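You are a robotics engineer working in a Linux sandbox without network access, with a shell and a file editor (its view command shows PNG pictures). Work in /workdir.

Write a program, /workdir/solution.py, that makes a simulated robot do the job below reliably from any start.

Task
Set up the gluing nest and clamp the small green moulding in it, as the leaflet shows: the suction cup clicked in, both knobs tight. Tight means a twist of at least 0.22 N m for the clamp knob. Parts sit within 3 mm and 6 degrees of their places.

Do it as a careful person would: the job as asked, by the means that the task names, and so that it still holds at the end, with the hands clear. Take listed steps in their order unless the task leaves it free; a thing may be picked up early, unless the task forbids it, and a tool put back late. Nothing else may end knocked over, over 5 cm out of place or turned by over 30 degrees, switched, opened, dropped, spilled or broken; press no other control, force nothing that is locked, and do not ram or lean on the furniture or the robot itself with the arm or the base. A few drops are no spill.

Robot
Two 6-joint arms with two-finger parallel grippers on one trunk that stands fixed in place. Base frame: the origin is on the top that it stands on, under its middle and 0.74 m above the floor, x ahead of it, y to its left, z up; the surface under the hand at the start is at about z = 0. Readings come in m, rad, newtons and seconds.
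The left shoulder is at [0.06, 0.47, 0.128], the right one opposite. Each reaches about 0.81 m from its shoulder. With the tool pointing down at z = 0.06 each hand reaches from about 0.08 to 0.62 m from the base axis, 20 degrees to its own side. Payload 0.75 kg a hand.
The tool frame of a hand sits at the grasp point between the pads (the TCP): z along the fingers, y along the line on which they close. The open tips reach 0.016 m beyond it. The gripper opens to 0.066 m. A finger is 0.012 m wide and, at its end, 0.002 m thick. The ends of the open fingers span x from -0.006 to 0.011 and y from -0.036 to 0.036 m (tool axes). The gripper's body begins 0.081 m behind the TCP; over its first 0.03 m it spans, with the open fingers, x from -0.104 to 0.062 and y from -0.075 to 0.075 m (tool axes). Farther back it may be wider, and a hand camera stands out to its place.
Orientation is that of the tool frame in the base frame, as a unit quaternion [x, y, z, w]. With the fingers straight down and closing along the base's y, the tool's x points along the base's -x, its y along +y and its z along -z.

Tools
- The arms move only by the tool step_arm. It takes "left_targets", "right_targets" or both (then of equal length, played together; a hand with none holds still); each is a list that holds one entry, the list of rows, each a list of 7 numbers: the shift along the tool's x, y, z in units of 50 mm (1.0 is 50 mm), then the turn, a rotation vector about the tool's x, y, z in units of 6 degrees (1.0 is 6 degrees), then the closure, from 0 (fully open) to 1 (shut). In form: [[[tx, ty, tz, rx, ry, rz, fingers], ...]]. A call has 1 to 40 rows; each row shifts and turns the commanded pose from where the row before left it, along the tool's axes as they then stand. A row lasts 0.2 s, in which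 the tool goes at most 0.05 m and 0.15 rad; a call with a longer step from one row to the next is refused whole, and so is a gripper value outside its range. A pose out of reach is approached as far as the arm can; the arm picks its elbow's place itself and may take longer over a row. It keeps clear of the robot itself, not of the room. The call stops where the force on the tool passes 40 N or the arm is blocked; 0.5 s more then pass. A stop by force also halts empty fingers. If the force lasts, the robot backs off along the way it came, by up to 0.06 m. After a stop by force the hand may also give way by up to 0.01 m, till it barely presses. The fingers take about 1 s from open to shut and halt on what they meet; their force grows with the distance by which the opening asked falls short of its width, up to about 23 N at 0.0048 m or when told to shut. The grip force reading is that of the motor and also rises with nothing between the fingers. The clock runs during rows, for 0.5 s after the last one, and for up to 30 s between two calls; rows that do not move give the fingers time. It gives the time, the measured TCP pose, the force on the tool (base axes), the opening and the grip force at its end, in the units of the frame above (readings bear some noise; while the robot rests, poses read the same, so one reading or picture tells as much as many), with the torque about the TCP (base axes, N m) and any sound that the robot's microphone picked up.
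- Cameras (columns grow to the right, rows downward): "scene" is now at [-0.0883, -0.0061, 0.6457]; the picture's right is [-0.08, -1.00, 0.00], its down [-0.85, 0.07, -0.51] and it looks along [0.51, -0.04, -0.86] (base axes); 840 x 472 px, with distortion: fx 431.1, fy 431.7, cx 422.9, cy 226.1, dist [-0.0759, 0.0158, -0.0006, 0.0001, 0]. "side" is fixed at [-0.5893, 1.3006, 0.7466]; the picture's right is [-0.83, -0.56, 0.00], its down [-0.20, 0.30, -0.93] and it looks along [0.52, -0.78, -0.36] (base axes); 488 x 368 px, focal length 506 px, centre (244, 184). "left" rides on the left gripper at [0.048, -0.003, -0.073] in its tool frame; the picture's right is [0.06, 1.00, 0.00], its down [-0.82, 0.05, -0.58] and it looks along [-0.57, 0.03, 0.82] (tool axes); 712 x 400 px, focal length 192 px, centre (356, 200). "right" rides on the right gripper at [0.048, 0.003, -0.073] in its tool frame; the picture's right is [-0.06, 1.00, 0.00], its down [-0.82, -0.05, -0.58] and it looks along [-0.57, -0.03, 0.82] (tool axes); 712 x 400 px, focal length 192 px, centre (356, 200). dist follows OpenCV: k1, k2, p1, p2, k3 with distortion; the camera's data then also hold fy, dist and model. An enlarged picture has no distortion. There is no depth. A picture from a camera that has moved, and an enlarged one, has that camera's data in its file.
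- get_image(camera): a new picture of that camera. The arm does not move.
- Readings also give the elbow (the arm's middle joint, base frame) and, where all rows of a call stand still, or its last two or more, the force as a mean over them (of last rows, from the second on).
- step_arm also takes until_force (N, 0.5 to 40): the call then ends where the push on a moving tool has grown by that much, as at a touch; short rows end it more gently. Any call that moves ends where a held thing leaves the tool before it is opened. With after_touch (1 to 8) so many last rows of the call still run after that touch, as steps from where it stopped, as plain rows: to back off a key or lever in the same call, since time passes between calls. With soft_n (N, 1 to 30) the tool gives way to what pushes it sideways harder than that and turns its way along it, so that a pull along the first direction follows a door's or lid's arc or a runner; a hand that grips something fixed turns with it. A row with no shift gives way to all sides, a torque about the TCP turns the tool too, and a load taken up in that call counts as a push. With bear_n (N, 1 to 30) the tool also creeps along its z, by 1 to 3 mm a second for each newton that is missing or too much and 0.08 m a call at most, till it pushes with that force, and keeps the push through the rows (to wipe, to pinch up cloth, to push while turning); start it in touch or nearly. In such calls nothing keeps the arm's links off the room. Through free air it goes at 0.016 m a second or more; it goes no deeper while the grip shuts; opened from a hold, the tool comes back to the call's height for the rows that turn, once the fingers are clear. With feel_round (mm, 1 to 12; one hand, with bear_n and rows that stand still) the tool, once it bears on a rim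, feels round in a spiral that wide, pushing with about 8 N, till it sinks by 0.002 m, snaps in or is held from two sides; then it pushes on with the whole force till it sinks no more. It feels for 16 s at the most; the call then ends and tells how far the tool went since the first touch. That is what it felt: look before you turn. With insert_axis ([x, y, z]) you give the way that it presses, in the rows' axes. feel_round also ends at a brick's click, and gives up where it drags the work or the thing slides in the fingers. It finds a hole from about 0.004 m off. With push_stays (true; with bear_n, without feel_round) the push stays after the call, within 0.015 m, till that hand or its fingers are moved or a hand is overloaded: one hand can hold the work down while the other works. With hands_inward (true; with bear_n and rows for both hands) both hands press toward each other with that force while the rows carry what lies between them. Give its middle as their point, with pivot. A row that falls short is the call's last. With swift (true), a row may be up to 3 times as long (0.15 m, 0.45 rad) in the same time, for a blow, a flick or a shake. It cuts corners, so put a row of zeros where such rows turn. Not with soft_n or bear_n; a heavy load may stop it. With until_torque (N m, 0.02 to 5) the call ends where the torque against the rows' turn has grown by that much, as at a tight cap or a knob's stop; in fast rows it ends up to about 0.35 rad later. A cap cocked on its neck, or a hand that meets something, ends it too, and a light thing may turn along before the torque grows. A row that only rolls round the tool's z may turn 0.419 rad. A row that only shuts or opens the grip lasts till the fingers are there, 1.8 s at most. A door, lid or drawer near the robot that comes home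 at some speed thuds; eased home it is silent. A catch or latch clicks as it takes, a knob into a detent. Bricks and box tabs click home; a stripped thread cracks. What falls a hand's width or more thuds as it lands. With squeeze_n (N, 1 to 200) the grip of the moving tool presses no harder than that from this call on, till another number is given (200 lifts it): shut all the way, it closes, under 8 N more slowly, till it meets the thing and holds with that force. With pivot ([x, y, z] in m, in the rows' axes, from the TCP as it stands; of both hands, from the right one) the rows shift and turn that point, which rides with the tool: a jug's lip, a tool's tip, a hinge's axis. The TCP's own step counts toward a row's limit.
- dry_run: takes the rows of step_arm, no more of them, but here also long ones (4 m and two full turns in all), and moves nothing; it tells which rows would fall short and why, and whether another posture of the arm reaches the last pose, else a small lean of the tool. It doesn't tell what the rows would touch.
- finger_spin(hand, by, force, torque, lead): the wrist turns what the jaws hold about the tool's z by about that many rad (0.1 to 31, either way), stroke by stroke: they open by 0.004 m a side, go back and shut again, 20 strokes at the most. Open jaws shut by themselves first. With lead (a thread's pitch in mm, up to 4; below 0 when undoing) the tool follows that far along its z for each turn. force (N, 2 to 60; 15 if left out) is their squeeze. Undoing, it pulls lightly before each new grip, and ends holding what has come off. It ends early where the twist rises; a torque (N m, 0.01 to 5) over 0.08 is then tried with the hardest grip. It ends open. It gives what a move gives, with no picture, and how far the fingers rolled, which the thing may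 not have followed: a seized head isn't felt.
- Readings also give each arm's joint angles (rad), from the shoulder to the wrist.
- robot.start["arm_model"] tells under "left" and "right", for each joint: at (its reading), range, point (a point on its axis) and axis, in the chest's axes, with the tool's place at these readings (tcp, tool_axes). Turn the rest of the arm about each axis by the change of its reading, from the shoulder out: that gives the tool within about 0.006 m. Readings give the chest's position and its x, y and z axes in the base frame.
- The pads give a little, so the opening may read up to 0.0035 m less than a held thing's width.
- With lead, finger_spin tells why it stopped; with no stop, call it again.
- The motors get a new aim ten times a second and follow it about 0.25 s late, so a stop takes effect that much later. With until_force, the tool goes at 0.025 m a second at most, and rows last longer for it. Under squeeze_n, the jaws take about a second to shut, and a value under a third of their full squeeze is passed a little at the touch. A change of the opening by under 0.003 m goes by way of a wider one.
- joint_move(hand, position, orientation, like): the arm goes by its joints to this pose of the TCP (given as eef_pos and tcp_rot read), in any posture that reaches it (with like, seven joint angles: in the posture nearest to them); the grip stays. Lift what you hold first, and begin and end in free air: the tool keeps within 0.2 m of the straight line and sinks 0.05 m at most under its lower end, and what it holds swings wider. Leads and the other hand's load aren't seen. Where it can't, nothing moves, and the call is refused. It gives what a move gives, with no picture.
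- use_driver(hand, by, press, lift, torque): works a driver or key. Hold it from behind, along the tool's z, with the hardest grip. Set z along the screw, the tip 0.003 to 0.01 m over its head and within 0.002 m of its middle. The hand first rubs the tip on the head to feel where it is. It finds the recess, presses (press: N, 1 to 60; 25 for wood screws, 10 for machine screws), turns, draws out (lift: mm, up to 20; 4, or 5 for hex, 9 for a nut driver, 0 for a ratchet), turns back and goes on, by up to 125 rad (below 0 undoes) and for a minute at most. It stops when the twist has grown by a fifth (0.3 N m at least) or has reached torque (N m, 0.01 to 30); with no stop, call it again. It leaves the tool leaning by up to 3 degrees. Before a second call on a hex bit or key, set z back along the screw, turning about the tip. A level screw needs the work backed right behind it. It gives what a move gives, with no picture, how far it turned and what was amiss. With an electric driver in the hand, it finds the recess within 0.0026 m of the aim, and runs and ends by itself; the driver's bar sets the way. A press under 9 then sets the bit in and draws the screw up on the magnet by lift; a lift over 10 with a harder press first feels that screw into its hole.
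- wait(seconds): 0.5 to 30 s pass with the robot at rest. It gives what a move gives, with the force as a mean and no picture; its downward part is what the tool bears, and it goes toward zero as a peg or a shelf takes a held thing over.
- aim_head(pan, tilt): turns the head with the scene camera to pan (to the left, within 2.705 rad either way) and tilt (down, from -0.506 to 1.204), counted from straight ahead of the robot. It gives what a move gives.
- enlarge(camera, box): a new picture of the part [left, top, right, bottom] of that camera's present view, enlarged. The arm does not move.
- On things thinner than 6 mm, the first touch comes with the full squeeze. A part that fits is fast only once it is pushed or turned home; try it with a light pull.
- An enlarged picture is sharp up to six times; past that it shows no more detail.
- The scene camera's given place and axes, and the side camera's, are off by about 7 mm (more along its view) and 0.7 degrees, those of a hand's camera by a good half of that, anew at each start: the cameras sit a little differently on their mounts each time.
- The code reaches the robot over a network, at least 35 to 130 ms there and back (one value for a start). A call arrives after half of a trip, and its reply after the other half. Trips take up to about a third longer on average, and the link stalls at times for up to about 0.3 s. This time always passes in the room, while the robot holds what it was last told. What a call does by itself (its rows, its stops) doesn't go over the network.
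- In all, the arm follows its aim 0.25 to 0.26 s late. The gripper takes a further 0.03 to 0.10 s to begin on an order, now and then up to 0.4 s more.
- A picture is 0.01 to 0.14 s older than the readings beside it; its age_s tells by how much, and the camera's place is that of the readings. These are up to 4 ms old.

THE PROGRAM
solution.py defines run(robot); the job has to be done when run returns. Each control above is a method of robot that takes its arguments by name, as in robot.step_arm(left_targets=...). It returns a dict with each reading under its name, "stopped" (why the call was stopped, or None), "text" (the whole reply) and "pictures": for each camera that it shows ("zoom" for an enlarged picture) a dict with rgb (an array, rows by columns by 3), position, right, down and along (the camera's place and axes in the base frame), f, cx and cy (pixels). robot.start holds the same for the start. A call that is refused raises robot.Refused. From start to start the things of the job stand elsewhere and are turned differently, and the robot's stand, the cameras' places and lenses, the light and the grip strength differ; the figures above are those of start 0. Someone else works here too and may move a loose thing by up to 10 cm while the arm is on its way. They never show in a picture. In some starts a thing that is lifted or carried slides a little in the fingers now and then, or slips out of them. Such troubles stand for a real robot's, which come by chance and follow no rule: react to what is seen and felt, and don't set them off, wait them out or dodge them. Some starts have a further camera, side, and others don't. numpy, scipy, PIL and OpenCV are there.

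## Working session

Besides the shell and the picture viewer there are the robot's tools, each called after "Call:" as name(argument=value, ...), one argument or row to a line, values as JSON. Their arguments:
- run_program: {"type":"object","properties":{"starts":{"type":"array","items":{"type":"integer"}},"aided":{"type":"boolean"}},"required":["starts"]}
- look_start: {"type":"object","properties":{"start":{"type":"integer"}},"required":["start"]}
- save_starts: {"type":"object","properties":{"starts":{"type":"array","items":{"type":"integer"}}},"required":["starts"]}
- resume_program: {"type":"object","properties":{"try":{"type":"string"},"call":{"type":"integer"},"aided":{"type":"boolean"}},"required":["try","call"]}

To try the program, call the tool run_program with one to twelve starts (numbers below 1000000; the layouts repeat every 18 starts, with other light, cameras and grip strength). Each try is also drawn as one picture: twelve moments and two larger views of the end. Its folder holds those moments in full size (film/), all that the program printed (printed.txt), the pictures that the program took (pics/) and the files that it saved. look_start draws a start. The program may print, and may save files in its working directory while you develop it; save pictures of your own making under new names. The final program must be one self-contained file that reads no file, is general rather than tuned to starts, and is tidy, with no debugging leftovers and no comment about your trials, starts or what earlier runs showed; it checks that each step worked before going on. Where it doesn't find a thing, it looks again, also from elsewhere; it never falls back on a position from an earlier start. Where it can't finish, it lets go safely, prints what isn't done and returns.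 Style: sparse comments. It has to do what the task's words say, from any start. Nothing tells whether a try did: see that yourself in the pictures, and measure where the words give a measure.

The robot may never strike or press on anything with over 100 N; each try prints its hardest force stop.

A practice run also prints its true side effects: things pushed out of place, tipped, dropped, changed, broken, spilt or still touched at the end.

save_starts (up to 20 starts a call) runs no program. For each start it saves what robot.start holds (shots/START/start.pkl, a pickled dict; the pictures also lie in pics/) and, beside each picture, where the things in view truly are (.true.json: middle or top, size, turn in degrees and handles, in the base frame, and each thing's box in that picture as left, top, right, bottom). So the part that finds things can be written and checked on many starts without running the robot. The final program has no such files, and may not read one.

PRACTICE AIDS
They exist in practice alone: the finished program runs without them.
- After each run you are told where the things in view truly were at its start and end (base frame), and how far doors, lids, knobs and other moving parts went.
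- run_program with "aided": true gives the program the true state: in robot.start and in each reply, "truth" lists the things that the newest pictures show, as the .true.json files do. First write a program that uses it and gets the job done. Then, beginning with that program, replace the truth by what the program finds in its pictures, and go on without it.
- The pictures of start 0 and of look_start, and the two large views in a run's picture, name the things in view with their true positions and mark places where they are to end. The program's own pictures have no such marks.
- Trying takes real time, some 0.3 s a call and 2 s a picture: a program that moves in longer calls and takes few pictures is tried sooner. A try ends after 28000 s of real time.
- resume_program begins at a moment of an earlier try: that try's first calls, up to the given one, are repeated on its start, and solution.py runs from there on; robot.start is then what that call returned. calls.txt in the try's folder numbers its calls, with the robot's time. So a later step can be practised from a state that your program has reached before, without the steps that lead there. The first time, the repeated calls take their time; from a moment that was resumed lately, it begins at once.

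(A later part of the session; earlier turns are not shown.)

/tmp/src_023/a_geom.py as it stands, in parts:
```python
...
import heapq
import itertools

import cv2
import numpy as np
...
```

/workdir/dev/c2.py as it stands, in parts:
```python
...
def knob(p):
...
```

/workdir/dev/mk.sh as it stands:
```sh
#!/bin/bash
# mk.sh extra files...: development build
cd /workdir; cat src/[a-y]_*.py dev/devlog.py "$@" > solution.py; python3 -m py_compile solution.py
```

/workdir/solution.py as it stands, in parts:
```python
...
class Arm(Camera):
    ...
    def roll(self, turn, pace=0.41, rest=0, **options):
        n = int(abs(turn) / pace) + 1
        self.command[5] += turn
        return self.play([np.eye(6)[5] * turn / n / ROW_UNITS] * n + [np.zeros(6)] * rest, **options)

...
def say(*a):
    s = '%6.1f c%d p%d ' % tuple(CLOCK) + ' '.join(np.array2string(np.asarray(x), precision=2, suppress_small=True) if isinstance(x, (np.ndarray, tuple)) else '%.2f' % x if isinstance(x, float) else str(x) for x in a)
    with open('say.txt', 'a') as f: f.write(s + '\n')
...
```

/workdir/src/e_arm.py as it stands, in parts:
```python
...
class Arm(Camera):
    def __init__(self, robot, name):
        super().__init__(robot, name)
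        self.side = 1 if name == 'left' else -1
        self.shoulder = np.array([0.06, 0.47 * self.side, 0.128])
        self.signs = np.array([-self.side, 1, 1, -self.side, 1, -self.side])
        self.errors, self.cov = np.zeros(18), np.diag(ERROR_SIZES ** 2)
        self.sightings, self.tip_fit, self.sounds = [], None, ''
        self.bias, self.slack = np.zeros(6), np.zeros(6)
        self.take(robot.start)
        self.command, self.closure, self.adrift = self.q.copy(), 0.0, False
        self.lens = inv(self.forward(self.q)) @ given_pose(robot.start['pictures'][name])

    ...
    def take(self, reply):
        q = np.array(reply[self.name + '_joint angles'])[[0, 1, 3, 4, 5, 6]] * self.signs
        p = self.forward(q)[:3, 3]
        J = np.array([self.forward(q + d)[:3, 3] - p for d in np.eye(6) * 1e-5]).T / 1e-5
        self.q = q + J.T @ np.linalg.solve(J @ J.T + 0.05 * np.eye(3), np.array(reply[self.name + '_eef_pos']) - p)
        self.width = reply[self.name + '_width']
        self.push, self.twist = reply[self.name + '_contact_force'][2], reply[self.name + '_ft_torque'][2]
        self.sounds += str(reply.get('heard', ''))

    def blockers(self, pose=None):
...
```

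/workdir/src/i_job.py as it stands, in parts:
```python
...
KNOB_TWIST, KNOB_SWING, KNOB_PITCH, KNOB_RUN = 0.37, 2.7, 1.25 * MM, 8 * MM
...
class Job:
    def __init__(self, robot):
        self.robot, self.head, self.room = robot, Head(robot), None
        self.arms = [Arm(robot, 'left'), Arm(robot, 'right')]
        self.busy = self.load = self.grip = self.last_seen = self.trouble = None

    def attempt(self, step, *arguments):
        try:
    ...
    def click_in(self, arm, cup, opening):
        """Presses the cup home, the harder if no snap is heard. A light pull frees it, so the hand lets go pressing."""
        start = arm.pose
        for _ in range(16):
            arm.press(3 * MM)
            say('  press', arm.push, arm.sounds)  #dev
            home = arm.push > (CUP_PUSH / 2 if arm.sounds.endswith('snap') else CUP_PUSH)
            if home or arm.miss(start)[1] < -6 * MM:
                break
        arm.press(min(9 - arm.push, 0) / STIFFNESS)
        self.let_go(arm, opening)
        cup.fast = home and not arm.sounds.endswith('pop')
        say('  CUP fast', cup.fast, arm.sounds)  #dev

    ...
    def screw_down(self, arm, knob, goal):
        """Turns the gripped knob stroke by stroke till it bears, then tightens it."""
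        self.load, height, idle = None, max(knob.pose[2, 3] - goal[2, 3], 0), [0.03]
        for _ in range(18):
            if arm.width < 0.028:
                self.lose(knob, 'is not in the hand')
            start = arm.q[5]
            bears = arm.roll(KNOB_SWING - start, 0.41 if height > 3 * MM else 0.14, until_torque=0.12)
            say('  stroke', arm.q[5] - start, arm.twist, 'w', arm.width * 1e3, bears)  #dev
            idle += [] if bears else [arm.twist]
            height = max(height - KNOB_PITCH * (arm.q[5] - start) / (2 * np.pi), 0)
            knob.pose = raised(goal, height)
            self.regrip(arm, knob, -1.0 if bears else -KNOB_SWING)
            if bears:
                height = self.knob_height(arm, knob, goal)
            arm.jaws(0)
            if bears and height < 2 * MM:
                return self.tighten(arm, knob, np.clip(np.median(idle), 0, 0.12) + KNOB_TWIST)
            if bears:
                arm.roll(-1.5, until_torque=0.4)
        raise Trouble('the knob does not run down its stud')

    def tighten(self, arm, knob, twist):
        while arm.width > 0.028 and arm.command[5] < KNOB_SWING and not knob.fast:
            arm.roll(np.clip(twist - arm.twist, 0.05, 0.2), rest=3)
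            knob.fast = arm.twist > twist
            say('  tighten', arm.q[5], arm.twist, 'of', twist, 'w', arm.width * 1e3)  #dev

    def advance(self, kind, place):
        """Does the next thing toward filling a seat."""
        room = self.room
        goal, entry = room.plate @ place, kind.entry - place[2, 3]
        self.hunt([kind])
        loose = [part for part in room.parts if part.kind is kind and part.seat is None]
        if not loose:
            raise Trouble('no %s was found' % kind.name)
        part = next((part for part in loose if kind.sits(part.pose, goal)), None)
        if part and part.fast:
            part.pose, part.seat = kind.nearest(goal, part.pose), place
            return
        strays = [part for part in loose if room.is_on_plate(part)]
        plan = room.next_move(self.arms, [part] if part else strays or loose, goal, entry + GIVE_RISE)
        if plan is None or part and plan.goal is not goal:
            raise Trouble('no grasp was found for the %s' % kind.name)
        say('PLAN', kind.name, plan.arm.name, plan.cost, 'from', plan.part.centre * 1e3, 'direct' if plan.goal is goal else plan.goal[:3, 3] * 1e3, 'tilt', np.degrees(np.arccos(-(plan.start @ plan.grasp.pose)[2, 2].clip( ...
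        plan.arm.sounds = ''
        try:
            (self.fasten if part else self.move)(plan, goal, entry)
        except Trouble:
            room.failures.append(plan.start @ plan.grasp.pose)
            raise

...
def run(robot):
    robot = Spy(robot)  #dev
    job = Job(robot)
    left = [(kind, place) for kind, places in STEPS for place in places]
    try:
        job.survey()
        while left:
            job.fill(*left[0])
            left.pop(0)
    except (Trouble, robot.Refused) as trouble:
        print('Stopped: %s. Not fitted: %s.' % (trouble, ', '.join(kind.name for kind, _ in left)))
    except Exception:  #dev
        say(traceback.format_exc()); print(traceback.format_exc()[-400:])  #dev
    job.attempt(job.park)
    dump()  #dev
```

```bash
cd /workdir; python3 - <<'E'
p='src/e_arm.py'; s=open(p).read()
s=s.replace("self.sightings, self.tip_fit, self.sounds = [], None, ''","self.sightings, self.tip_fit, self.sound = [], None, None")
s=s.replace("        self.sounds += str(reply.get('heard', ''))\n","        self.sound = [self.sound, *re.findall('snap|pop', str(reply.get('heard')))][-1]\n")
open(p,'w').write(s)
p='src/a_geom.py'; s=open(p).read()
s=s.replace("import itertools\n","import itertools\nimport re\n")
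open(p,'w').write(s)
p='src/i_job.py'; s=open(p).read()
s=s.replace("arm.sounds.endswith('snap')","arm.sound == 'snap'").replace("not arm.sounds.endswith('pop')","arm.sound != 'pop'").replace("plan.arm.sounds = ''","plan.arm.sound = None").replace("arm.sounds)","arm.sound)")
open(p,'w').write(s)
E
grep -n "sound" src/*.py; cat src/b_shape.py; sed -n 1,88p src/d_models.py
```

```text
src/e_arm.py:25:        self.sightings, self.tip_fit, self.sound = [], None, None
src/e_arm.py:79:        self.sound = [self.sound, *re.findall('snap|pop', str(reply.get('heard')))][-1]
src/i_job.py:305:            say('  press', arm.push, arm.sound)  #dev
src/i_job.py:306:            home = arm.push > (CUP_PUSH / 2 if arm.sound == 'snap' else CUP_PUSH)
src/i_job.py:311:        cup.fast = home and arm.sound != 'pop'
src/i_job.py:312:        say('  CUP fast', cup.fast, arm.sound)  #dev
src/i_job.py:387:        plan.arm.sound = None


class Shape:
    """Edges and solids of a thing. Sizes are given in mm, with z as its main axis."""

    def __init__(self):
        self.curves, self.flanks, self.rounds, self.hulls, self.bores, self.skin = [], [], [], [], [], []

    def circle(self, x, y, z, r, n=24):
        a = np.linspace(0, 2 * np.pi, n, endpoint=False) + 0.1 * r
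        c, s, o = np.cos(a), np.sin(a), np.zeros(n)
        self.curves.append((np.c_[x + r * c, y + r * s, o + z] * MM, np.c_[-s, c, o]))
        return self

    def line(self, a, b, n):
        a, b = np.array(a, float), np.array(b, float)
        u = (np.arange(n)[:, None] + 0.5) / n
        self.curves.append(((a + u * (b - a)) * MM, np.tile((b - a) / norm(b - a), (n, 1))))
        return self

    def outline(self, poly, z, corner, gap):
        poly = np.array(poly, float)
        for a, b in zip(poly, np.roll(poly, -1, 0)):
            d = (b - a) / norm(b - a) * corner
            self.line((*(a + d), z), (*(b - d), z), max(3, int(norm(b - a) / gap)))
        return self

    def flank(self, x, y, a, b, n):
        """The outline of a cone between the (radius, height) pairs a and b."""
        u = (np.arange(n) + 0.5) / n
        (r0, z0), (r1, z1) = a, b
        sizes = np.c_[np.tile([x, y], (n, 1)), r0 + u * (r1 - r0), z0 + u * (z1 - z0)] * MM
        self.flanks.append(np.c_[sizes, np.full(n, (r1 - r0) / (z1 - z0))])
        return self

    def lathe(self, x, y, profile, gap=6.0):
        for (r0, z0), (r1, z1) in zip(profile, profile[1:]):
            if z1 > z0:
                self.rounds.append(np.array([x, y, r0, z0, r1, z1]) * MM)
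                rings = []
                for u in np.linspace(0, 1, int((z1 - z0) / gap) + 2):
                    r = r0 + u * (r1 - r0)
                    a = np.linspace(0, 2 * np.pi, max(4, int(r * 7 / gap)), endpoint=False)
                    rings.append(np.c_[x + r * np.cos(a), y + r * np.sin(a), a * 0 + z0 + u * (z1 - z0)] * MM)
                self.skin.append(np.vstack(rings))
        return self

    def loft(self, low, high, gap=7.0):
        """The convex solid between two polygons in space."""
        low, high = np.array(low, float) * MM, np.array(high, float) * MM
        middle = np.r_[low, high].mean(0)
        faces = [low[:3], high[:3]] + [(a, b, c) for a, b, c in zip(low, np.roll(low, -1, 0), high)]
        normals = np.array([np.cross(b - a, c - a) for a, b, c in faces])
        points = np.array([f[0] for f in faces])
        normals *= (np.sign(((points - middle) * normals).sum(1)) / norm(normals, axis=1))[:, None]
        self.hulls.append((normals, (normals * points).sum(1)))
        rings = np.linspace(low, high, int(norm(high - low, axis=1).max() / (gap * MM)) + 2)
        self.skin.append(np.vstack([np.linspace(a, b, int(norm(b - a) / (gap * MM)) + 1, endpoint=False)
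                                    for ring in rings for a, b in zip(ring, np.roll(ring, -1, 0))]))
        return self

    def prism(self, poly, z0, z1, gap=7.0):
        return self.loft([(*p, z0) for p in poly], [(*p, z1) for p in poly], gap)

    def box(self, x0, x1, y0, y1, z0, z1, gap=7.0):
        return self.prism([(x0, y0), (x1, y0), (x1, y1), (x0, y1)], z0, z1, gap)

    def hole(self, x, y, z0, z1, r, mouth, depth=1.25):
        """A through hole with chamfered mouths."""
        for z, d in ((z0, depth), (z1, -depth)):
            self.circle(x, y, z, mouth, 20).circle(x, y, z + d, r, 16)
        profile = [(mouth, z0 - 1), (mouth, z0), (r, z0 + depth), (r, z1 - depth), (mouth, z1), (mouth, z1 + 1)]
        self.bores.append((x * MM, y * MM, np.array(profile) * MM))
        return self

    def finish(self):
        self.points = np.vstack(self.skin)
        self.rounds = np.reshape(self.rounds, (-1, 6))
        self.middle = (self.points.min(0) + self.points.max(0)) / 2
        self.radius = norm(self.points - self.middle, axis=1).max()
        self.low, self.high = self.points.min(0) - MM, self.points.max(0) + MM
        return self

    def distance(self, P):
        """A lower bound of the distance from the solids, below zero inside. Holes count as filled."""
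        d = np.full(len(P), 1.0)
        if len(self.rounds):
            x, y, r0, z0, r1, z1 = self.rounds.T[:, :, None]
            r = r0 + np.clip((P[:, 2] - z0) / (z1 - z0), 0, 1) * (r1 - r0)
            d = np.maximum(np.hypot(P[:, 0] - x, P[:, 1] - y) - r, np.maximum(z0 - P[:, 2], P[:, 2] - z1)).min(0)
        for normals, offsets in self.hulls:
            d = np.minimum(d, (normals @ P.T - offsets[:, None]).max(0))
        return d

    def hides(self, P, eye, grow=-0.15 * MM):
        """Which of the points P this shape hides from the eye."""
        ray = eye - P
        length = norm(ray, axis=1)
        ray /= length[:, None]
        with np.errstate(divide='ignore', invalid='ignore'):
            a, b = (self.low - grow - P) / ray, (self.high + grow - P) / ray
        enter, leave = np.maximum(np.fmin(a, b).max(1), 0.5 * MM), np.minimum(np.fmax(a, b).min(1), length)
        crossing = np.flatnonzero(leave > enter)
        hidden = np.zeros(len(P), bool)
        if len(crossing):
            t = enter[crossing, None] + (leave - enter)[crossing, None] * np.linspace(0, 1, 36) ** 1.5
            Q = (P[crossing, None] + t[..., None] * ray[crossing, None]).reshape(-1, 3)
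            inside = np.flatnonzero(self.distance(Q) < grow)
            for x, y, profile in self.bores:
                z = Q[inside, 2]
                r = np.interp(z, profile[:, 1], profile[:, 0], 0, 0)
                inside = inside[np.hypot(Q[inside, 0] - x, Q[inside, 1] - y) > r - grow]
            hidden[crossing[inside // t.shape[1]]] = True
        return hidden

    def edges(self, eye):
        """Points and tangents of the edges that may be seen from the eye."""
        P, T = [np.vstack(a) for a in zip(*self.curves)]
        if self.flanks:
            x, y, r, z, k = np.vstack(self.flanks).T
            c = (r - k * (z - eye[2])) / np.maximum(np.hypot(eye[0] - x, eye[1] - y), 1e-6)
            seen = np.abs(c) < 0.97
            for side in (1, -1):
                a = np.arctan2(eye[1] - y, eye[0] - x) + side * np.arccos(np.clip(c, -1, 1))
                P = np.vstack([P, np.c_[x + r * np.cos(a), y + r * np.sin(a), z][seen]])
                T = np.vstack([T, np.c_[k * np.cos(a), k * np.sin(a), np.ones(len(a))][seen]])
        return P, T


# The things, measured in mm. A part's origin is the middle of its lower end.

PLATE_TOP = 20 * MM


def plate_shape():
    s = Shape().box(-85, 85, -135, 135, -20, -0.1, 40).outline([(-85, -135), (85, -135), (85, 135), (-85, 135)], 0, 5, 5)
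    s.outline([(-66, 12.2), (-66, -12.2), (-80.2, 0)], 0.2, 1, 2.5)
    for sx, sy in itertools.product((1, -1), (1, -1)):
        s.circle(42 * sx, 45 * sy, 0, 9.5, 30).hole(42 * sx, 45 * sy, -30, 0, 6.25, 7.25, 1.5)
        s.circle(72 * sx, 122 * sy, 1, 6.5).circle(11 * sx, 48 * sy, 12, 1.8, 10)
        s.lathe(11 * sx, 48 * sy, [(3, 0), (3, 10.8), (1.8, 12)]).flank(11 * sx, 48 * sy, (2.9, 2), (2.9, 8), 3)
    for side in (1, -1):
        s.lathe(0, 90 * side, [(3.9, 0), (3.9, 64.5), (3, 65.7)]).circle(0, 90 * side, 65.7, 3, 16)
        s.lathe(0, 115 * side, [(3, 0), (3, 48.2), (1.8, 49.4)]).circle(0, 115 * side, 49.4, 1.8, 12)
        s.flank(0, 90 * side, (3.87, 5), (3.87, 62), 20).flank(0, 115 * side, (3, 5), (3, 44), 14)
    return s.circle(0, 0, 0, 8.5, 30).hole(0, 0, -30, 0, 5.2, 6.2, 1.5).finish()


def turned_shape(profile, rims, flanks):
    s = Shape().lathe(0, 0, profile)
    for r, z in rims:
        s.circle(0, 0, z, r, 30 if r > 6 else 16)
    for a, b, n in flanks:
        s.flank(0, 0, a, b, n)
    return s


def pin_shape():
    profile = [(4.2, 0), (6, 1.8), (6, 15), (12, 15), (12, 18), (7.15, 18), (7.15, 47.2), (4.15, 47.2), (4.15, 53.3), (1.2, 57.3)]
    rims = [(4.2, 0), (12, 15), (12, 18), (7.15, 18), (7.15, 47.2), (4.15, 47.2), (1.2, 57.3)]
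    flanks = [((6, 2), (6, 14), 6), ((7.15, 19), (7.15, 46), 16), ((4.15, 48), (4.15, 53), 4), ((4.15, 53.3), (1.2, 57.3), 4)]
    return turned_shape(profile, rims, flanks).finish()


def cup_shape():
    profile = [(2.9, 0), (4.9, 2), (4.9, 12.2), (8.8, 12.2), (8.8, 26.6), (12.5, 31), (8.8, 35.3), (14, 42.4), (14, 43.5)]
    rims = [(2.9, 0), (8.8, 12.2), (8.8, 26.6), (12.5, 31), (14, 43.5)]
    flanks = [((4.9, 3), (4.9, 11.5), 6), ((8.8, 13), (8.8, 25.6), 8)]
    return turned_shape(profile, rims, flanks + [(a, b, 4) for a, b in zip(profile[4:7], profile[5:8])]).finish()


def spacer_shape():
    s = turned_shape([(10, 0), (10, 35)], [(9.85, 0.15), (9.85, 34.85)], [((10, 1), (10, 34), 17)])
    return s.hole(0, 0, 0, 35, 4.45, 5.7).finish()


def washer_shape():
    profile = [(11.5, 0), (12, 0.5), (12, 4.5), (11.5, 5)]
    return turned_shape(profile, profile, []).hole(0, 0, 0, 5, 4.35, 5.1, 0.85).finish()


def block_shape():
    poly = [(-20, -8), (20, -8), (20, 8), (-20, 8)]
    s = Shape().prism([(-20, -6.5), (-18.5, -8), (18.5, -8), (20, -6.5), (20, 6.5), (18.5, 8), (-18.5, 8), (-20, 6.5)], 0, 32)
    s.outline(poly, 0, 2, 2.5).outline(poly, 32, 2, 2.5)
    for x, y in poly:
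        s.flank(x - 2.5 * np.sign(x), y - 2.5 * np.sign(y), (2.5, 2), (2.5, 30), 10)
    return s.hole(-11, 0, 0, 32, 3.3, 4.6).hole(11, 0, 0, 32, 3.3, 4.6).finish()


def strap_shape():
    poly = [(-34, -11), (20, -11), (43, -5), (43, 5), (20, 11), (-34, 11)]
    s = Shape().prism(poly, 0, 12).outline(poly, 0, 2, 2.7).outline(poly, 12, 2, 2.7)
    return s.hole(0, 0, 0, 12, 4.45, 5.65).hole(-25, 0, 0, 12, 3.5, 4.75).finish()


def moulding_shape():
    poly = [(-56, -60), (56, -60), (56, 36), (84, 36), (84, 60), (-56, 60)]
    s = Shape().box(-56, 56, -60, 60, 0, 3).box(55, 84, 36, 60, 0, 3).outline(poly, 3, 5, 4).outline(poly, 0, 5, 8)
    for x, y in ((-42, 45), (-42, -45), (42, -45)):
        s.hole(x, y, 0, 3, 5.05, 5.1, 0.05)
    s.lathe(0, 0, [(9, 1), (9, 21)]).flank(0, 0, (9, 5), (9, 19), 8)
    return s.circle(0, 0, 21, 8.6, 30).circle(0, 0, 21, 4.8).finish()


def knob_shape():
    s = Shape().lathe(0, 0, [(9, 0), (9, 9), (15.6, 9), (15.6, 23.5)]).circle(0, 0, 23.5, 4.3).circle(0, 0, 23.5, 15.4, 30)
    a = np.arange(49) * np.pi / 24
    star = np.c_[np.cos(a), np.sin(a)] * (16.9 + 1.1 * np.cos(12 * a))[:, None]
    for p, q in zip(star, star[1:]):
        s.line((*p, 22.9), (*q, 22.9), 1).line((*p, 9), (*q, 9), 1)
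    for p in star[:48:4]:
        s.line((*p, 10), (*p, 22), 4)
        s.skin.append(np.array([(*p, 9), (*p, 16), (*p, 22.9)]) * MM)
    return s.flank(0, 0, (9, 1), (9, 8), 4).circle(0, 0, 0, 9).circle(0, 0, 0, 4.3).finish()
```

```bash
cd /workdir; grep -l Traceback runs/0{13,18,23}*/say.txt; python3 - <<'E'
p='src/i_job.py'; s=open(p).read()
s=s.replace("""        self.busy = self.load = self.grip = self.last_seen = self.trouble = None
""","""        self.busy = self.load = self.grip = self.last_seen = self.trouble = None
        self.twists = []
""")
s=s.replace("return self.tighten(arm, knob, np.clip(np.median(idle), 0, 0.12) + KNOB_TWIST)","return self.tighten(arm, knob, np.clip(np.median(idle), 0, 0.12))")
old=s[s.index('    def tighten('):s.index('    def advance(')]
new='''    def tighten(self, arm, knob, friction):
        while arm.width > 0.028 and arm.command[5] < KNOB_SWING and not knob.fast:
            arm.roll(np.clip(KNOB_TWIST + friction - arm.twist, 0.05, 0.2), rest=3)
            knob.fast = arm.twist - friction > KNOB_TWIST
            say('  tighten', arm.q[5], arm.twist, 'friction', friction, 'w', arm.width * 1e3)  #dev
        if knob.fast:
            self.twists.append('%.2f' % (arm.twist - friction))

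'''
s=s.replace(old,new)
s=s.replace("""            left.pop(0)
""","""            left.pop(0)
        print('All parts are fitted, the cup is clicked in, and the knobs took %s N m.' % ' and '.join(job.twists))
""")
open(p,'w').write(s)
E
cat > dev/final.sh <<'E'
#!/bin/bash
# final.sh: the build without development lines
cd /workdir; cat src/[a-y]_*.py | grep -v '#dev$' > solution.py; python3 -m py_compile solution.py; grep -n -E "say\(|note\(|Spy|dump\(|traceback" solution.py
E
chmod +x dev/final.sh; dev/final.sh; wc solution.py; awk 'length>130' solution.py | wc -l; tail -22 solution.py; dev/mk.sh; cp -r src /tmp/src_027
```

```text
 1827 11483 87413 solution.py
2

    def fill(self, kind, place):
        for _ in range(12):
            if not self.attempt(self.advance, kind, place):
                self.recover()
            if any(part.seat is place for part in self.room.parts):
                return
        raise self.trouble or Trouble('the %s does not stay on its seat' % kind.name)


def run(robot):
    job = Job(robot)
    left = [(kind, place) for kind, places in STEPS for place in places]
    try:
        job.survey()
        while left:
            job.fill(*left[0])
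            left.pop(0)
        print('All parts are fitted, the cup is clicked in, and the knobs took %s N m.' % ' and '.join(job.twists))
    except (Trouble, robot.Refused) as trouble:
        print('Stopped: %s. Not fitted: %s.' % (trouble, ', '.join(kind.name for kind, _ in left)))
    job.attempt(job.park)
```

Call:
run_program(
  starts=[36,37,38,39,41,43,44,45,46,47,48,52],
  aided=true,
)

```text
start 36: the program ran to its end; ended at 938 s after 528 calls; force stops 0; side effects: none; picture: runs/027_start36/film.png
truly, at the start (base frame, m): nest pin middle [0.626, 0.258, 0.028], turned 131.0 degrees; nest pin middle [0.497, 0.311, 0.028], turned -48.0 degrees; nest pin middle [0.337, 0.169, 0.028], turned 140.0 degrees; small green moulding middle [0.302, 0.339, 0.011], turned -105.0 degrees; rest block middle [0.406, -0.097, 0.016], turned -31.0 degrees; brass spacer middle [0.096, -0.073, 0.018], turned 148.0 degrees; clamp strap middle [0.624, -0.392, 0.006], turned -112.0 degrees; clamp washer middle [0.428, -0.195, 0.027], turned -90.0 degrees; rest block middle [0.442, -0.444, 0.016], turned 127.0 degrees; brass spacer middle [0.195, -0.338, 0.018], turned 94.0 degrees; clamp strap middle [0.351, -0.239, 0.006], turned -57.0 degrees; clamp washer middle [0.428, -0.245, 0.027], turned -90.0 degrees; suction cup middle [0.217, 0.211, 0.022], turned -57.0 degrees; clamp knob middle [0.462, -0.312, 0.012], turned -94.0 degrees; clamp knob middle [0.293, -0.546, 0.012], turned -99.0 degrees; leaflet middle [0.573, 0.013, 0.133], turned -90.0 degrees
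truly, at the end (base frame, m): nest pin middle [0.246, 0.045, 0.033], turned -123.0 degrees; nest pin middle [0.246, -0.045, 0.033], turned -78.0 degrees; nest pin middle [0.33, -0.045, 0.033], turned 140.0 degrees; small green moulding middle [0.301, 0.001, 0.062], turned -90.0 degrees; rest block middle [0.288, 0.048, 0.036], turned 90.0 degrees; brass spacer middle [0.288, 0.09, 0.038], turned 133.0 degrees; clamp strap middle [0.288, -0.085, 0.061], turned -90.0 degrees; rest block middle [0.288, -0.048, 0.036], turned -90.0 degrees; brass spacer middle [0.288, -0.09, 0.038], turned 169.0 degrees; clamp strap middle [0.288, 0.086, 0.061], turned 90.0 degrees; clamp washer middle [0.288, -0.089, 0.07], turned 15.0 degrees; suction cup middle [0.288, 0.0, 0.03], turned -117.0 degrees; clamp knob middle [0.288, -0.09, 0.084], turned -41.0 degrees; clamp knob middle [0.288, 0.09, 0.083], turned 13.0 degrees
All parts are fitted, the cup is clicked in, and the knobs took 0.50 and 0.38 N m.

start 37: the program ran to its end; ended at 951 s after 544 calls; force stops 0; side effects: none; picture: runs/027_start37/film.png
truly, at the start (base frame, m): nest pin middle [0.457, 0.008, 0.028], turned 105.0 degrees; nest pin middle [0.462, -0.047, 0.028], turned -167.0 degrees; nest pin middle [0.494, 0.062, 0.01], turned -88.0 degrees; small green moulding middle [0.168, 0.138, 0.011], turned 170.0 degrees; rest block middle [0.66, -0.345, 0.016], turned -4.0 degrees; brass spacer middle [0.457, -0.179, 0.018], turned -166.0 degrees; clamp strap middle [0.125, -0.212, 0.006], turned -142.0 degrees; clamp washer middle [0.478, -0.245, 0.027], turned -90.0 degrees; rest block middle [0.545, -0.447, 0.016], turned -127.0 degrees; brass spacer middle [0.3, -0.283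, 0.018], turned 29.0 degrees; clamp strap middle [0.418, -0.438, 0.006], turned -135.0 degrees; clamp washer middle [0.478, -0.295, 0.027], turned -90.0 degrees; suction cup middle [0.55, 0.401, 0.022], turned -8.0 degrees; clamp knob middle [0.291, -0.498, 0.012], turned -128.0 degrees; clamp knob middle [0.464, -0.121, 0.012], turned 130.0 degrees; leaflet middle [0.626, -0.046, 0.133], turned -90.0 degrees
truly, at the end (base frame, m): nest pin middle [0.296, -0.095, 0.033], turned 86.0 degrees; nest pin middle [0.38, -0.095, 0.033], turned 178.0 degrees; nest pin middle [0.296, -0.005, 0.033], turned -88.0 degrees; small green moulding middle [0.352, -0.049, 0.062], turned -90.0 degrees; rest block middle [0.338, -0.098, 0.036], turned -90.0 degrees; brass spacer middle [0.338, -0.139, 0.038], turned -61.0 degrees; clamp strap middle [0.338, 0.035, 0.061], turned 90.0 degrees; clamp washer middle [0.338, 0.04, 0.07], turned 14.0 degrees; rest block middle [0.338, -0.002, 0.036], turned -90.0 degrees; brass spacer middle [0.339, 0.041, 0.038], turned 44.0 degrees; clamp strap middle [0.338, -0.136, 0.061], turned -90.0 degrees; clamp washer middle [0.338, -0.14, 0.07], turned 15.0 degrees; suction cup middle [0.338, -0.05, 0.03], turned -99.0 degrees; clamp knob middle [0.338, 0.04, 0.083], turned -16.0 degrees; clamp knob middle [0.338, -0.14, 0.084], turned 120.0 degrees
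All parts are fitted, the cup is clicked in, and the knobs took 0.41 and 0.45 N m.

start 38: the program ran to its end; ended at 918 s after 506 calls; force stops 0; side effects: none; picture: runs/027_start38/film.png
truly, at the start (base frame, m): nest pin middle [0.267, 0.176, 0.028], turned 51.0 degrees; nest pin middle [0.485, 0.244, 0.028], turned 145.0 degrees; nest pin middle [0.088, 0.087, 0.028], turned 26.0 degrees; small green moulding middle [0.101, 0.288, 0.011], turned -97.0 degrees; rest block middle [0.039, -0.142, 0.016], turned -152.0 degrees; brass spacer middle [0.103, -0.24, 0.018], turned 106.0 degrees; clamp strap middle [0.33, 0.049, 0.006], turned 80.0 degrees; clamp washer middle [0.328, -0.195, 0.027], turned -90.0 degrees; rest block middle [0.212, -0.223, 0.016], turned -75.0 degrees; brass spacer middle [0.34, -0.339, 0.018], turned -53.0 degrees; clamp strap middle [0.024, -0.225, 0.006], turned -1.0 degrees; clamp washer middle [0.328, -0.245, 0.027], turned -90.0 degrees; suction cup middle [0.127, 0.146, 0.022], turned -108.0 degrees; clamp knob middle [0.236, -0.422, 0.012], turned -110.0 degrees; clamp knob middle [0.133, -0.301, 0.012], turned 76.0 degrees; leaflet middle [0.471, -0.026, 0.133], turned -88.0 degrees
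truly, at the end (base frame, m): nest pin middle [0.146, -0.045, 0.033], turned 141.0 degrees; nest pin middle [0.146, 0.045, 0.033], turned -170.0 degrees; nest pin middle [0.23, -0.045, 0.033], turned 115.0 degrees; small green moulding middle [0.202, -0.001, 0.062], turned -90.0 degrees; brass spacer middle [0.188, 0.09, 0.038], turned 76.0 degrees; clamp strap middle [0.188, 0.086, 0.061], turned 91.0 degrees; clamp washer middle [0.188, 0.091, 0.07], turned 15.0 degrees; rest block middle [0.188, 0.048, 0.036], turned -90.0 degrees; brass spacer middle [0.188, -0.089, 0.038], turned -83.0 degrees; clamp strap middle [0.188, -0.085, 0.061], turned -90.0 degrees; clamp washer middle [0.188, -0.09, 0.07], turned 29.0 degrees; suction cup middle [0.188, 0.0, 0.03], turned -63.0 degrees; clamp knob middle [0.188, -0.09, 0.083], turned -121.0 degrees; clamp knob middle [0.188, 0.09, 0.084], turned 2.0 degrees
All parts are fitted, the cup is clicked in, and the knobs took 0.43 and 0.45 N m.

start 39: the program ran to its end; ended at 909 s after 486 calls; force stops 0; side effects: none; picture: runs/027_start39/film.png
truly, at the start (base frame, m): nest pin middle [0.366, -0.105, 0.028], turned -39.0 degrees; nest pin middle [0.374, 0.012, 0.028], turned -136.0 degrees; nest pin middle [0.282, 0.13, 0.01], turned -96.0 degrees; small green moulding middle [0.137, 0.227, 0.011], turned 158.0 degrees; rest block middle [0.112, -0.324, 0.016], turned -144.0 degrees; brass spacer middle [0.561, -0.308, 0.018], turned 53.0 degrees; clamp strap middle [0.255, -0.488, 0.006], turned -124.0 degrees; clamp washer middle [0.378, -0.245, 0.027], turned -90.0 degrees; rest block middle [0.223, -0.267, 0.016], turned -144.0 degrees; brass spacer middle [0.06, -0.312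, 0.018], turned 87.0 degrees; clamp strap middle [0.439, -0.407, 0.006], turned 166.0 degrees; clamp washer middle [0.378, -0.295, 0.027], turned -90.0 degrees; suction cup middle [0.219, 0.102, 0.01], turned -12.0 degrees; clamp knob middle [0.202, -0.344, 0.012], turned -98.0 degrees; clamp knob middle [0.373, -0.18, 0.012], turned -179.0 degrees
truly, at the end (base frame, m): nest pin middle [0.28, -0.095, 0.033], turned -9.0 degrees; nest pin middle [0.196, -0.095, 0.033], turned -166.0 degrees; nest pin middle [0.196, -0.005, 0.033], turned 79.0 degrees; small green moulding middle [0.251, -0.05, 0.062], turned -90.0 degrees; rest block middle [0.238, -0.098, 0.036], turned -90.0 degrees; brass spacer middle [0.238, -0.139, 0.038], turned 82.0 degrees; clamp strap middle [0.238, -0.135, 0.061], turned -90.0 degrees; clamp washer middle [0.239, -0.14, 0.07], turned 16.0 degrees; rest block middle [0.238, -0.002, 0.036], turned -90.0 degrees; brass spacer middle [0.238, 0.04, 0.038], turned -62.0 degrees; clamp strap middle [0.238, 0.036, 0.061], turned 91.0 degrees; suction cup middle [0.238, -0.05, 0.03], turned 4.0 degrees; clamp knob middle [0.238, -0.14, 0.084], turned -27.0 degrees; clamp knob middle [0.238, 0.04, 0.084], turned -87.0 degrees
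All parts are fitted, the cup is clicked in, and the knobs took 0.42 and 0.41 N m.

start 41: the program ran to its end; ended at 898 s after 507 calls; force stops 0; side effects: none; picture: runs/027_start41/film.png
truly, at the start (base frame, m): nest pin middle [0.506, 0.381, 0.028], turned 98.0 degrees; nest pin middle [0.42, 0.019, 0.028], turned -159.0 degrees; nest pin middle [0.511, 0.319, 0.028], turned 67.0 degrees; small green moulding middle [0.272, 0.239, 0.011], turned 74.0 degrees; rest block middle [0.223, -0.337, 0.016], turned 12.0 degrees; brass spacer middle [0.203, -0.439, 0.018], turned 111.0 degrees; clamp strap middle [0.327, -0.169, 0.006], turned -1.0 degrees; clamp washer middle [0.428, -0.195, 0.027], turned -90.0 degrees; rest block middle [0.101, -0.274, 0.016], turned -118.0 degrees; brass spacer middle [0.456, -0.325, 0.018], turned -151.0 degrees; clamp strap middle [0.37, -0.337, 0.006], turned -50.0 degrees; clamp washer middle [0.428, -0.245, 0.027], turned -90.0 degrees; suction cup middle [0.411, 0.083, 0.022], turned -38.0 degrees; clamp knob middle [0.274, -0.237, 0.012], turned 1.0 degrees; clamp knob middle [0.208, -0.182, 0.012], turned -77.0 degrees; leaflet middle [0.564, 0.044, 0.133], turned -90.0 degrees
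truly, at the end (base frame, m): nest pin middle [0.33, -0.045, 0.033], turned 40.0 degrees; nest pin middle [0.246, -0.045, 0.033], turned -175.0 degrees; nest pin middle [0.246, 0.045, 0.033], turned -9.0 degrees; small green moulding middle [0.302, -0.001, 0.062], turned -90.0 degrees; rest block middle [0.288, 0.048, 0.036], turned 90.0 degrees; brass spacer middle [0.289, -0.09, 0.038], turned 172.0 degrees; clamp strap middle [0.289, -0.085, 0.061], turned -90.0 degrees; clamp washer middle [0.288, 0.09, 0.07], turned 15.0 degrees; rest block middle [0.288, -0.048, 0.036], turned -91.0 degrees; brass spacer middle [0.288, 0.09, 0.038], turned 164.0 degrees; clamp strap middle [0.288, 0.085, 0.061], turned 90.0 degrees; clamp washer middle [0.287, -0.09, 0.07], turned 15.0 degrees; suction cup middle [0.288, 0.0, 0.03], turned -83.0 degrees; clamp knob middle [0.288, 0.09, 0.084], turned 92.0 degrees; clamp knob middle [0.288, -0.09, 0.084], turned -179.0 degrees
All parts are fitted, the cup is clicked in, and the knobs took 0.38 and 0.43 N m.

start 43: the program ran to its end; ended at 909 s after 522 calls; force stops 0; side effects: none; picture: runs/027_start43/film.png
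truly, at the start (base frame, m): nest pin middle [0.392, 0.406, 0.028], turned 83.0 degrees; nest pin middle [0.478, 0.012, 0.028], turned 27.0 degrees; nest pin middle [0.4, 0.481, 0.01], turned -142.0 degrees; small green moulding middle [0.249, 0.305, 0.011], turned -45.0 degrees; rest block middle [0.182, -0.016, 0.016], turned -66.0 degrees; brass spacer middle [0.177, -0.214, 0.018], turned 81.0 degrees; clamp strap middle [0.677, -0.167, 0.006], turned -156.0 degrees; clamp washer middle [0.478, -0.145, 0.027], turned -90.0 degrees; rest block middle [0.487, -0.286, 0.016], turned -149.0 degrees; brass spacer middle [0.307, -0.166, 0.018], turned -16.0 degrees; clamp strap middle [0.393, -0.282, 0.006], turned 76.0 degrees; clamp washer middle [0.478, -0.195, 0.027], turned -90.0 degrees; suction cup middle [0.387, 0.471, 0.022], turned 49.0 degrees; clamp knob middle [0.155, -0.344, 0.012], turned -43.0 degrees; clamp knob middle [0.248, -0.349, 0.012], turned 100.0 degrees; leaflet middle [0.619, 0.162, 0.133], turned -91.0 degrees
truly, at the end (base frame, m): nest pin middle [0.38, 0.005, 0.033], turned 38.0 degrees; nest pin middle [0.296, 0.005, 0.033], turned 28.0 degrees; nest pin middle [0.296, 0.095, 0.033], turned 154.0 degrees; small green moulding middle [0.353, 0.049, 0.062], turned -90.0 degrees; rest block middle [0.338, 0.098, 0.036], turned -90.0 degrees; brass spacer middle [0.339, 0.14, 0.038], turned 81.0 degrees; clamp strap middle [0.339, -0.035, 0.061], turned -90.0 degrees; clamp washer middle [0.338, 0.14, 0.07], turned 29.0 degrees; rest block middle [0.338, 0.002, 0.036], turned -90.0 degrees; brass spacer middle [0.338, -0.04, 0.038], turned -16.0 degrees; clamp strap middle [0.338, 0.136, 0.061], turned 90.0 degrees; clamp washer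 middle [0.338, -0.04, 0.07], turned 29.0 degrees; suction cup middle [0.338, 0.05, 0.03], turned 2.0 degrees; clamp knob middle [0.338, -0.04, 0.084], turned -72.0 degrees; clamp knob middle [0.338, 0.14, 0.084], turned -148.0 degrees
All parts are fitted, the cup is clicked in, and the knobs took 0.44 and 0.38 N m.

start 44: the program ran to its end; ended at 1084 s after 579 calls; force stops 0; side effects: none; picture: runs/027_start44/film.png
truly, at the start (base frame, m): nest pin middle [0.372, 0.402, 0.01], turned 178.0 degrees; nest pin middle [0.375, 0.075, 0.028], turned -82.0 degrees; nest pin middle [0.44, 0.208, 0.028], turned -37.0 degrees; small green moulding middle [0.192, 0.215, 0.011], turned 129.0 degrees; rest block middle [0.352, -0.351, 0.016], turned 94.0 degrees; brass spacer middle [0.381, -0.056, 0.018], turned -114.0 degrees; clamp strap middle [0.213, -0.526, 0.006], turned 9.0 degrees; clamp washer middle [0.378, -0.245, 0.027], turned -90.0 degrees; rest block middle [0.45, -0.281, 0.016], turned 93.0 degrees; brass spacer middle [0.384, -0.428, 0.018], turned 49.0 degrees; clamp strap middle [0.368, -0.169, 0.006], turned 148.0 degrees; clamp washer middle [0.378, -0.295, 0.027], turned -90.0 degrees; suction cup middle [0.38, 0.0, 0.022], turned -128.0 degrees; clamp knob middle [0.526, -0.378, 0.012], turned -105.0 degrees; clamp knob middle [0.33, -0.442, 0.012], turned -10.0 degrees; leaflet middle [0.523, -0.04, 0.133], turned -90.0 degrees
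truly, at the end (base frame, m): nest pin middle [0.196, -0.005, 0.033], turned 131.0 degrees; nest pin middle [0.28, -0.095, 0.033], turned 9.0 degrees; nest pin middle [0.196, -0.095, 0.033], turned 8.0 degrees; small green moulding middle [0.252, -0.05, 0.062], turned -90.0 degrees; rest block middle [0.238, -0.002, 0.036], turned 90.0 degrees; brass spacer middle [0.238, 0.04, 0.038], turned -86.0 degrees; clamp strap middle [0.238, -0.135, 0.061], turned -90.0 degrees; clamp washer middle [0.238, -0.14, 0.07], turned 30.0 degrees; rest block middle [0.238, -0.098, 0.036], turned -90.0 degrees; brass spacer middle [0.238, -0.14, 0.038], turned 169.0 degrees; clamp strap middle [0.238, 0.036, 0.061], turned 90.0 degrees; clamp washer middle [0.238, 0.041, 0.07], turned 30.0 degrees; suction cup middle [0.238, -0.05, 0.03], turned -113.0 degrees; clamp knob middle [0.238, -0.14, 0.084], turned 152.0 degrees; clamp knob middle [0.238, 0.04, 0.083], turned 90.0 degrees
All parts are fitted, the cup is clicked in, and the knobs took 0.43 and 0.39 N m.

start 45: the program ran to its end; ended at 1061 s after 583 calls; force stops 0; side effects: none; picture: runs/027_start45/film.png
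truly, at the start (base frame, m): nest pin middle [0.615, 0.306, 0.028], turned -50.0 degrees; nest pin middle [0.407, 0.231, 0.028], turned 152.0 degrees; nest pin middle [0.571, 0.415, 0.01], turned 94.0 degrees; small green moulding middle [0.274, 0.341, 0.011], turned 172.0 degrees; rest block middle [0.464, 0.021, 0.016], turned 32.0 degrees; brass spacer middle [0.284, -0.377, 0.018], turned 132.0 degrees; clamp strap middle [0.148, -0.053, 0.006], turned 60.0 degrees; clamp washer middle [0.478, -0.145, 0.027], turned -90.0 degrees; rest block middle [0.355, -0.364, 0.016], turned -118.0 degrees; brass spacer middle [0.286, -0.306, 0.018], turned -1.0 degrees; clamp strap middle [0.159, -0.272, 0.006], turned -5.0 degrees; clamp washer middle [0.478, -0.195, 0.027], turned -90.0 degrees; suction cup middle [0.112, 0.111, 0.022], turned -117.0 degrees; clamp knob middle [0.388, -0.134, 0.012], turned 94.0 degrees; clamp knob middle [0.509, -0.341, 0.012], turned -21.0 degrees; leaflet middle [0.618, 0.049, 0.133], turned -89.0 degrees
truly, at the end (base frame, m): nest pin middle [0.296, 0.005, 0.033], turned 56.0 degrees; nest pin middle [0.38, 0.005, 0.033], turned 122.0 degrees; nest pin middle [0.296, 0.095, 0.033], turned 72.0 degrees; small green moulding middle [0.352, 0.051, 0.062], turned -90.0 degrees; rest block middle [0.338, 0.002, 0.036], turned 90.0 degrees; brass spacer middle [0.338, 0.14, 0.038], turned 118.0 degrees; clamp strap middle [0.338, 0.135, 0.061], turned 90.0 degrees; clamp washer middle [0.338, 0.141, 0.07], turned 30.0 degrees; rest block middle [0.338, 0.098, 0.036], turned 90.0 degrees; brass spacer middle [0.338, -0.039, 0.038], turned -31.0 degrees; clamp strap middle [0.338, -0.035, 0.061], turned -89.0 degrees; clamp washer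 middle [0.339, -0.04, 0.07], turned 12.0 degrees; suction cup middle [0.338, 0.05, 0.03], turned -27.0 degrees; clamp knob middle [0.338, -0.04, 0.084], turned 148.0 degrees; clamp knob middle [0.338, 0.14, 0.084], turned 77.0 degrees
All parts are fitted, the cup is clicked in, and the knobs took 0.40 and 0.40 N m.

start 46: the program ran to its end; ended at 912 s after 528 calls; force stops 0; side effects: none; picture: runs/027_start46/film.png
truly, at the start (base frame, m): nest pin middle [0.355, 0.058, 0.028], turned -108.0 degrees; nest pin middle [0.45, 0.22, 0.028], turned -174.0 degrees; nest pin middle [0.464, 0.366, 0.028], turned -58.0 degrees; small green moulding middle [0.208, 0.285, 0.011], turned 119.0 degrees; rest block middle [0.354, -0.38, 0.016], turned -134.0 degrees; brass spacer middle [0.223, -0.212, 0.018], turned -110.0 degrees; clamp strap middle [0.305, -0.286, 0.006], turned 179.0 degrees; clamp washer middle [0.384, -0.179, 0.02], turned -95.0 degrees; rest block middle [0.204, -0.35, 0.016], turned 83.0 degrees; brass spacer middle [0.385, -0.471, 0.018], turned -179.0 degrees; clamp strap middle [0.36, -0.03, 0.006], turned -86.0 degrees; clamp washer middle [0.378, -0.245, 0.027], turned -90.0 degrees; suction cup middle [0.335, -0.102, 0.022], turned -134.0 degrees; clamp knob middle [0.103, -0.224, 0.012], turned 27.0 degrees; clamp knob middle [0.101, -0.321, 0.012], turned 45.0 degrees; leaflet middle [0.525, -0.041, 0.133], turned -92.0 degrees
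truly, at the end (base frame, m): nest pin middle [0.28, -0.045, 0.033], turned -107.0 degrees; nest pin middle [0.196, 0.045, 0.033], turned 98.0 degrees; nest pin middle [0.196, -0.045, 0.033], turned -102.0 degrees; small green moulding middle [0.253, 0.0, 0.062], turned -90.0 degrees; rest block middle [0.238, 0.048, 0.036], turned -90.0 degrees; brass spacer middle [0.238, 0.091, 0.038], turned -92.0 degrees; clamp strap middle [0.238, -0.086, 0.061], turned -90.0 degrees; clamp washer middle [0.238, -0.09, 0.07], turned -74.0 degrees; rest block middle [0.238, -0.048, 0.036], turned 90.0 degrees; brass spacer middle [0.238, -0.09, 0.038], turned -59.0 degrees; clamp strap middle [0.238, 0.086, 0.061], turned 90.0 degrees; clamp washer middle [0.238, 0.09, 0.07], turned 29.0 degrees; suction cup middle [0.238, 0.0, 0.03], turned -89.0 degrees; clamp knob middle [0.238, -0.09, 0.084], turned 32.0 degrees; clamp knob middle [0.238, 0.09, 0.084], turned -44.0 degrees
All parts are fitted, the cup is clicked in, and the knobs took 0.43 and 0.39 N m.

start 47: the program ran to its end; ended at 914 s after 501 calls; force stops 0; side effects: none; picture: runs/027_start47/film.png
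truly, at the start (base frame, m): nest pin middle [0.112, 0.142, 0.028], turned 64.0 degrees; nest pin middle [0.315, 0.247, 0.01], turned -162.0 degrees; nest pin middle [0.372, 0.114, 0.028], turned 27.0 degrees; small green moulding middle [0.252, 0.44, 0.011], turned 125.0 degrees; rest block middle [0.181, -0.367, 0.016], turned 165.0 degrees; brass spacer middle [0.253, -0.124, 0.018], turned 75.0 degrees; clamp strap middle [0.385, -0.003, 0.006], turned 84.0 degrees; clamp washer middle [0.378, -0.145, 0.027], turned -90.0 degrees; rest block middle [0.342, -0.378, 0.016], turned -174.0 degrees; brass spacer middle [0.246, -0.402, 0.018], turned -149.0 degrees; clamp strap middle [0.507, -0.24, 0.006], turned 108.0 degrees; clamp washer middle [0.378, -0.195, 0.027], turned -90.0 degrees; suction cup middle [0.431, 0.294, 0.01], turned 77.0 degrees; clamp knob middle [0.415, -0.366, 0.012], turned -142.0 degrees; clamp knob middle [0.096, -0.019, 0.012], turned -155.0 degrees; leaflet middle [0.528, 0.042, 0.133], turned -89.0 degrees
truly, at the end (base frame, m): nest pin middle [0.28, 0.005, 0.033], turned 154.0 degrees; nest pin middle [0.196, 0.095, 0.033], turned 33.0 degrees; nest pin middle [0.196, 0.005, 0.033], turned -3.0 degrees; small green moulding middle [0.252, 0.049, 0.062], turned -90.0 degrees; brass spacer middle [0.238, 0.14, 0.038], turned 45.0 degrees; clamp strap middle [0.238, 0.135, 0.061], turned 90.0 degrees; clamp washer middle [0.238, 0.14, 0.07], turned 14.0 degrees; rest block middle [0.238, 0.098, 0.036], turned -90.0 degrees; brass spacer middle [0.238, -0.04, 0.038], turned -179.0 degrees; clamp strap middle [0.238, -0.035, 0.061], turned -90.0 degrees; clamp washer middle [0.238, -0.04, 0.07], turned 15.0 degrees; suction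 cup middle [0.238, 0.05, 0.03], turned 5.0 degrees; clamp knob middle [0.238, -0.04, 0.084], turned -74.0 degrees; clamp knob middle [0.238, 0.14, 0.084], turned 138.0 degrees
All parts are fitted, the cup is clicked in, and the knobs took 0.39 and 0.39 N m.

start 48: the program ran to its end; ended at 1128 s after 600 calls; force stops 0; side effects: none; picture: runs/027_start48/film.png
truly, at the start (base frame, m): nest pin middle [0.487, 0.07, 0.028], turned 178.0 degrees; nest pin middle [0.614, 0.226, 0.028], turned 30.0 degrees; nest pin middle [0.337, 0.383, 0.028], turned -71.0 degrees; small green moulding middle [0.25, 0.227, 0.011], turned -85.0 degrees; rest block middle [0.269, -0.385, 0.016], turned 27.0 degrees; brass spacer middle [0.455, -0.181, 0.018], turned -170.0 degrees; clamp strap middle [0.108, -0.235, 0.006], turned -61.0 degrees; clamp washer middle [0.478, -0.245, 0.027], turned -90.0 degrees; rest block middle [0.307, -0.467, 0.016], turned 64.0 degrees; brass spacer middle [0.566, -0.308, 0.018], turned -9.0 degrees; clamp strap middle [0.208, -0.482, 0.006], turned -86.0 degrees; clamp washer middle [0.478, -0.295, 0.027], turned -90.0 degrees; suction cup middle [0.299, 0.334, 0.022], turned -173.0 degrees; clamp knob middle [0.486, -0.486, 0.012], turned 127.0 degrees; clamp knob middle [0.34, -0.29, 0.012], turned -180.0 degrees; leaflet middle [0.631, -0.046, 0.133], turned -89.0 degrees
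truly, at the end (base frame, m): nest pin middle [0.38, -0.095, 0.033], turned -78.0 degrees; nest pin middle [0.296, -0.005, 0.033], turned 120.0 degrees; nest pin middle [0.296, -0.095, 0.033], turned -146.0 degrees; small green moulding middle [0.353, -0.05, 0.062], turned -90.0 degrees; rest block middle [0.338, -0.002, 0.036], turned 90.0 degrees; brass spacer middle [0.339, 0.04, 0.038], turned -49.0 degrees; clamp strap middle [0.338, 0.036, 0.061], turned 90.0 degrees; clamp washer middle [0.339, -0.14, 0.07], turned 15.0 degrees; rest block middle [0.338, -0.098, 0.036], turned 90.0 degrees; brass spacer middle [0.338, -0.139, 0.038], turned -26.0 degrees; clamp strap middle [0.339, -0.135, 0.061], turned -90.0 degrees; clamp washer middle [0.338, 0.041, 0.07], turned 14.0 degrees; suction cup middle [0.338, -0.05, 0.03], turned 156.0 degrees; clamp knob middle [0.338, 0.04, 0.083], turned -120.0 degrees; clamp knob middle [0.338, -0.14, 0.084], turned 166.0 degrees
All parts are fitted, the cup is clicked in, and the knobs took 0.46 and 0.41 N m.

start 52: the program ran to its end; ended at 953 s after 521 calls; force stops 0; side effects: none; picture: runs/027_start52/film.png
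truly, at the start (base frame, m): nest pin middle [0.245, 0.358, 0.028], turned 128.0 degrees; nest pin middle [0.173, 0.144, 0.011], turned -176.0 degrees; nest pin middle [0.395, 0.375, 0.028], turned -109.0 degrees; small green moulding middle [0.197, 0.222, 0.011], turned -74.0 degrees; rest block middle [0.052, -0.08, 0.016], turned 3.0 degrees; brass spacer middle [0.223, -0.377, 0.018], turned -19.0 degrees; clamp strap middle [0.491, -0.285, 0.006], turned 15.0 degrees; clamp washer middle [0.378, -0.245, 0.027], turned -90.0 degrees; rest block middle [0.162, -0.27, 0.016], turned 23.0 degrees; brass spacer middle [0.237, -0.301, 0.018], turned 128.0 degrees; clamp strap middle [0.316, -0.422, 0.006], turned -134.0 degrees; clamp washer middle [0.378, -0.295, 0.027], turned -90.0 degrees; suction cup middle [0.428, 0.279, 0.01], turned 63.0 degrees; clamp knob middle [0.476, -0.34, 0.012], turned 87.0 degrees; clamp knob middle [0.533, -0.474, 0.012], turned 74.0 degrees; leaflet middle [0.53, 0.001, 0.133], turned -91.0 degrees
truly, at the end (base frame, m): nest pin middle [0.196, -0.095, 0.033], turned 173.0 degrees; nest pin middle [0.196, -0.005, 0.033], turned 22.0 degrees; nest pin middle [0.28, -0.095, 0.033], turned -89.0 degrees; small green moulding middle [0.252, -0.05, 0.062], turned -90.0 degrees; rest block middle [0.238, -0.098, 0.036], turned 90.0 degrees; brass spacer middle [0.238, -0.14, 0.038], turned -48.0 degrees; clamp strap middle [0.238, -0.136, 0.061], turned -90.0 degrees; clamp washer middle [0.239, -0.14, 0.07], turned 30.0 degrees; rest block middle [0.238, -0.002, 0.036], turned 90.0 degrees; brass spacer middle [0.239, 0.04, 0.038], turned -108.0 degrees; clamp strap middle [0.238, 0.036, 0.061], turned 90.0 degrees; clamp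 washer middle [0.238, 0.041, 0.07], turned 15.0 degrees; suction cup middle [0.238, -0.05, 0.03], turned 5.0 degrees; clamp knob middle [0.238, 0.04, 0.084], turned 149.0 degrees; clamp knob middle [0.238, -0.14, 0.084], turned -43.0 degrees
All parts are fitted, the cup is clicked in, and the knobs took 0.39 and 0.41 N m.
```

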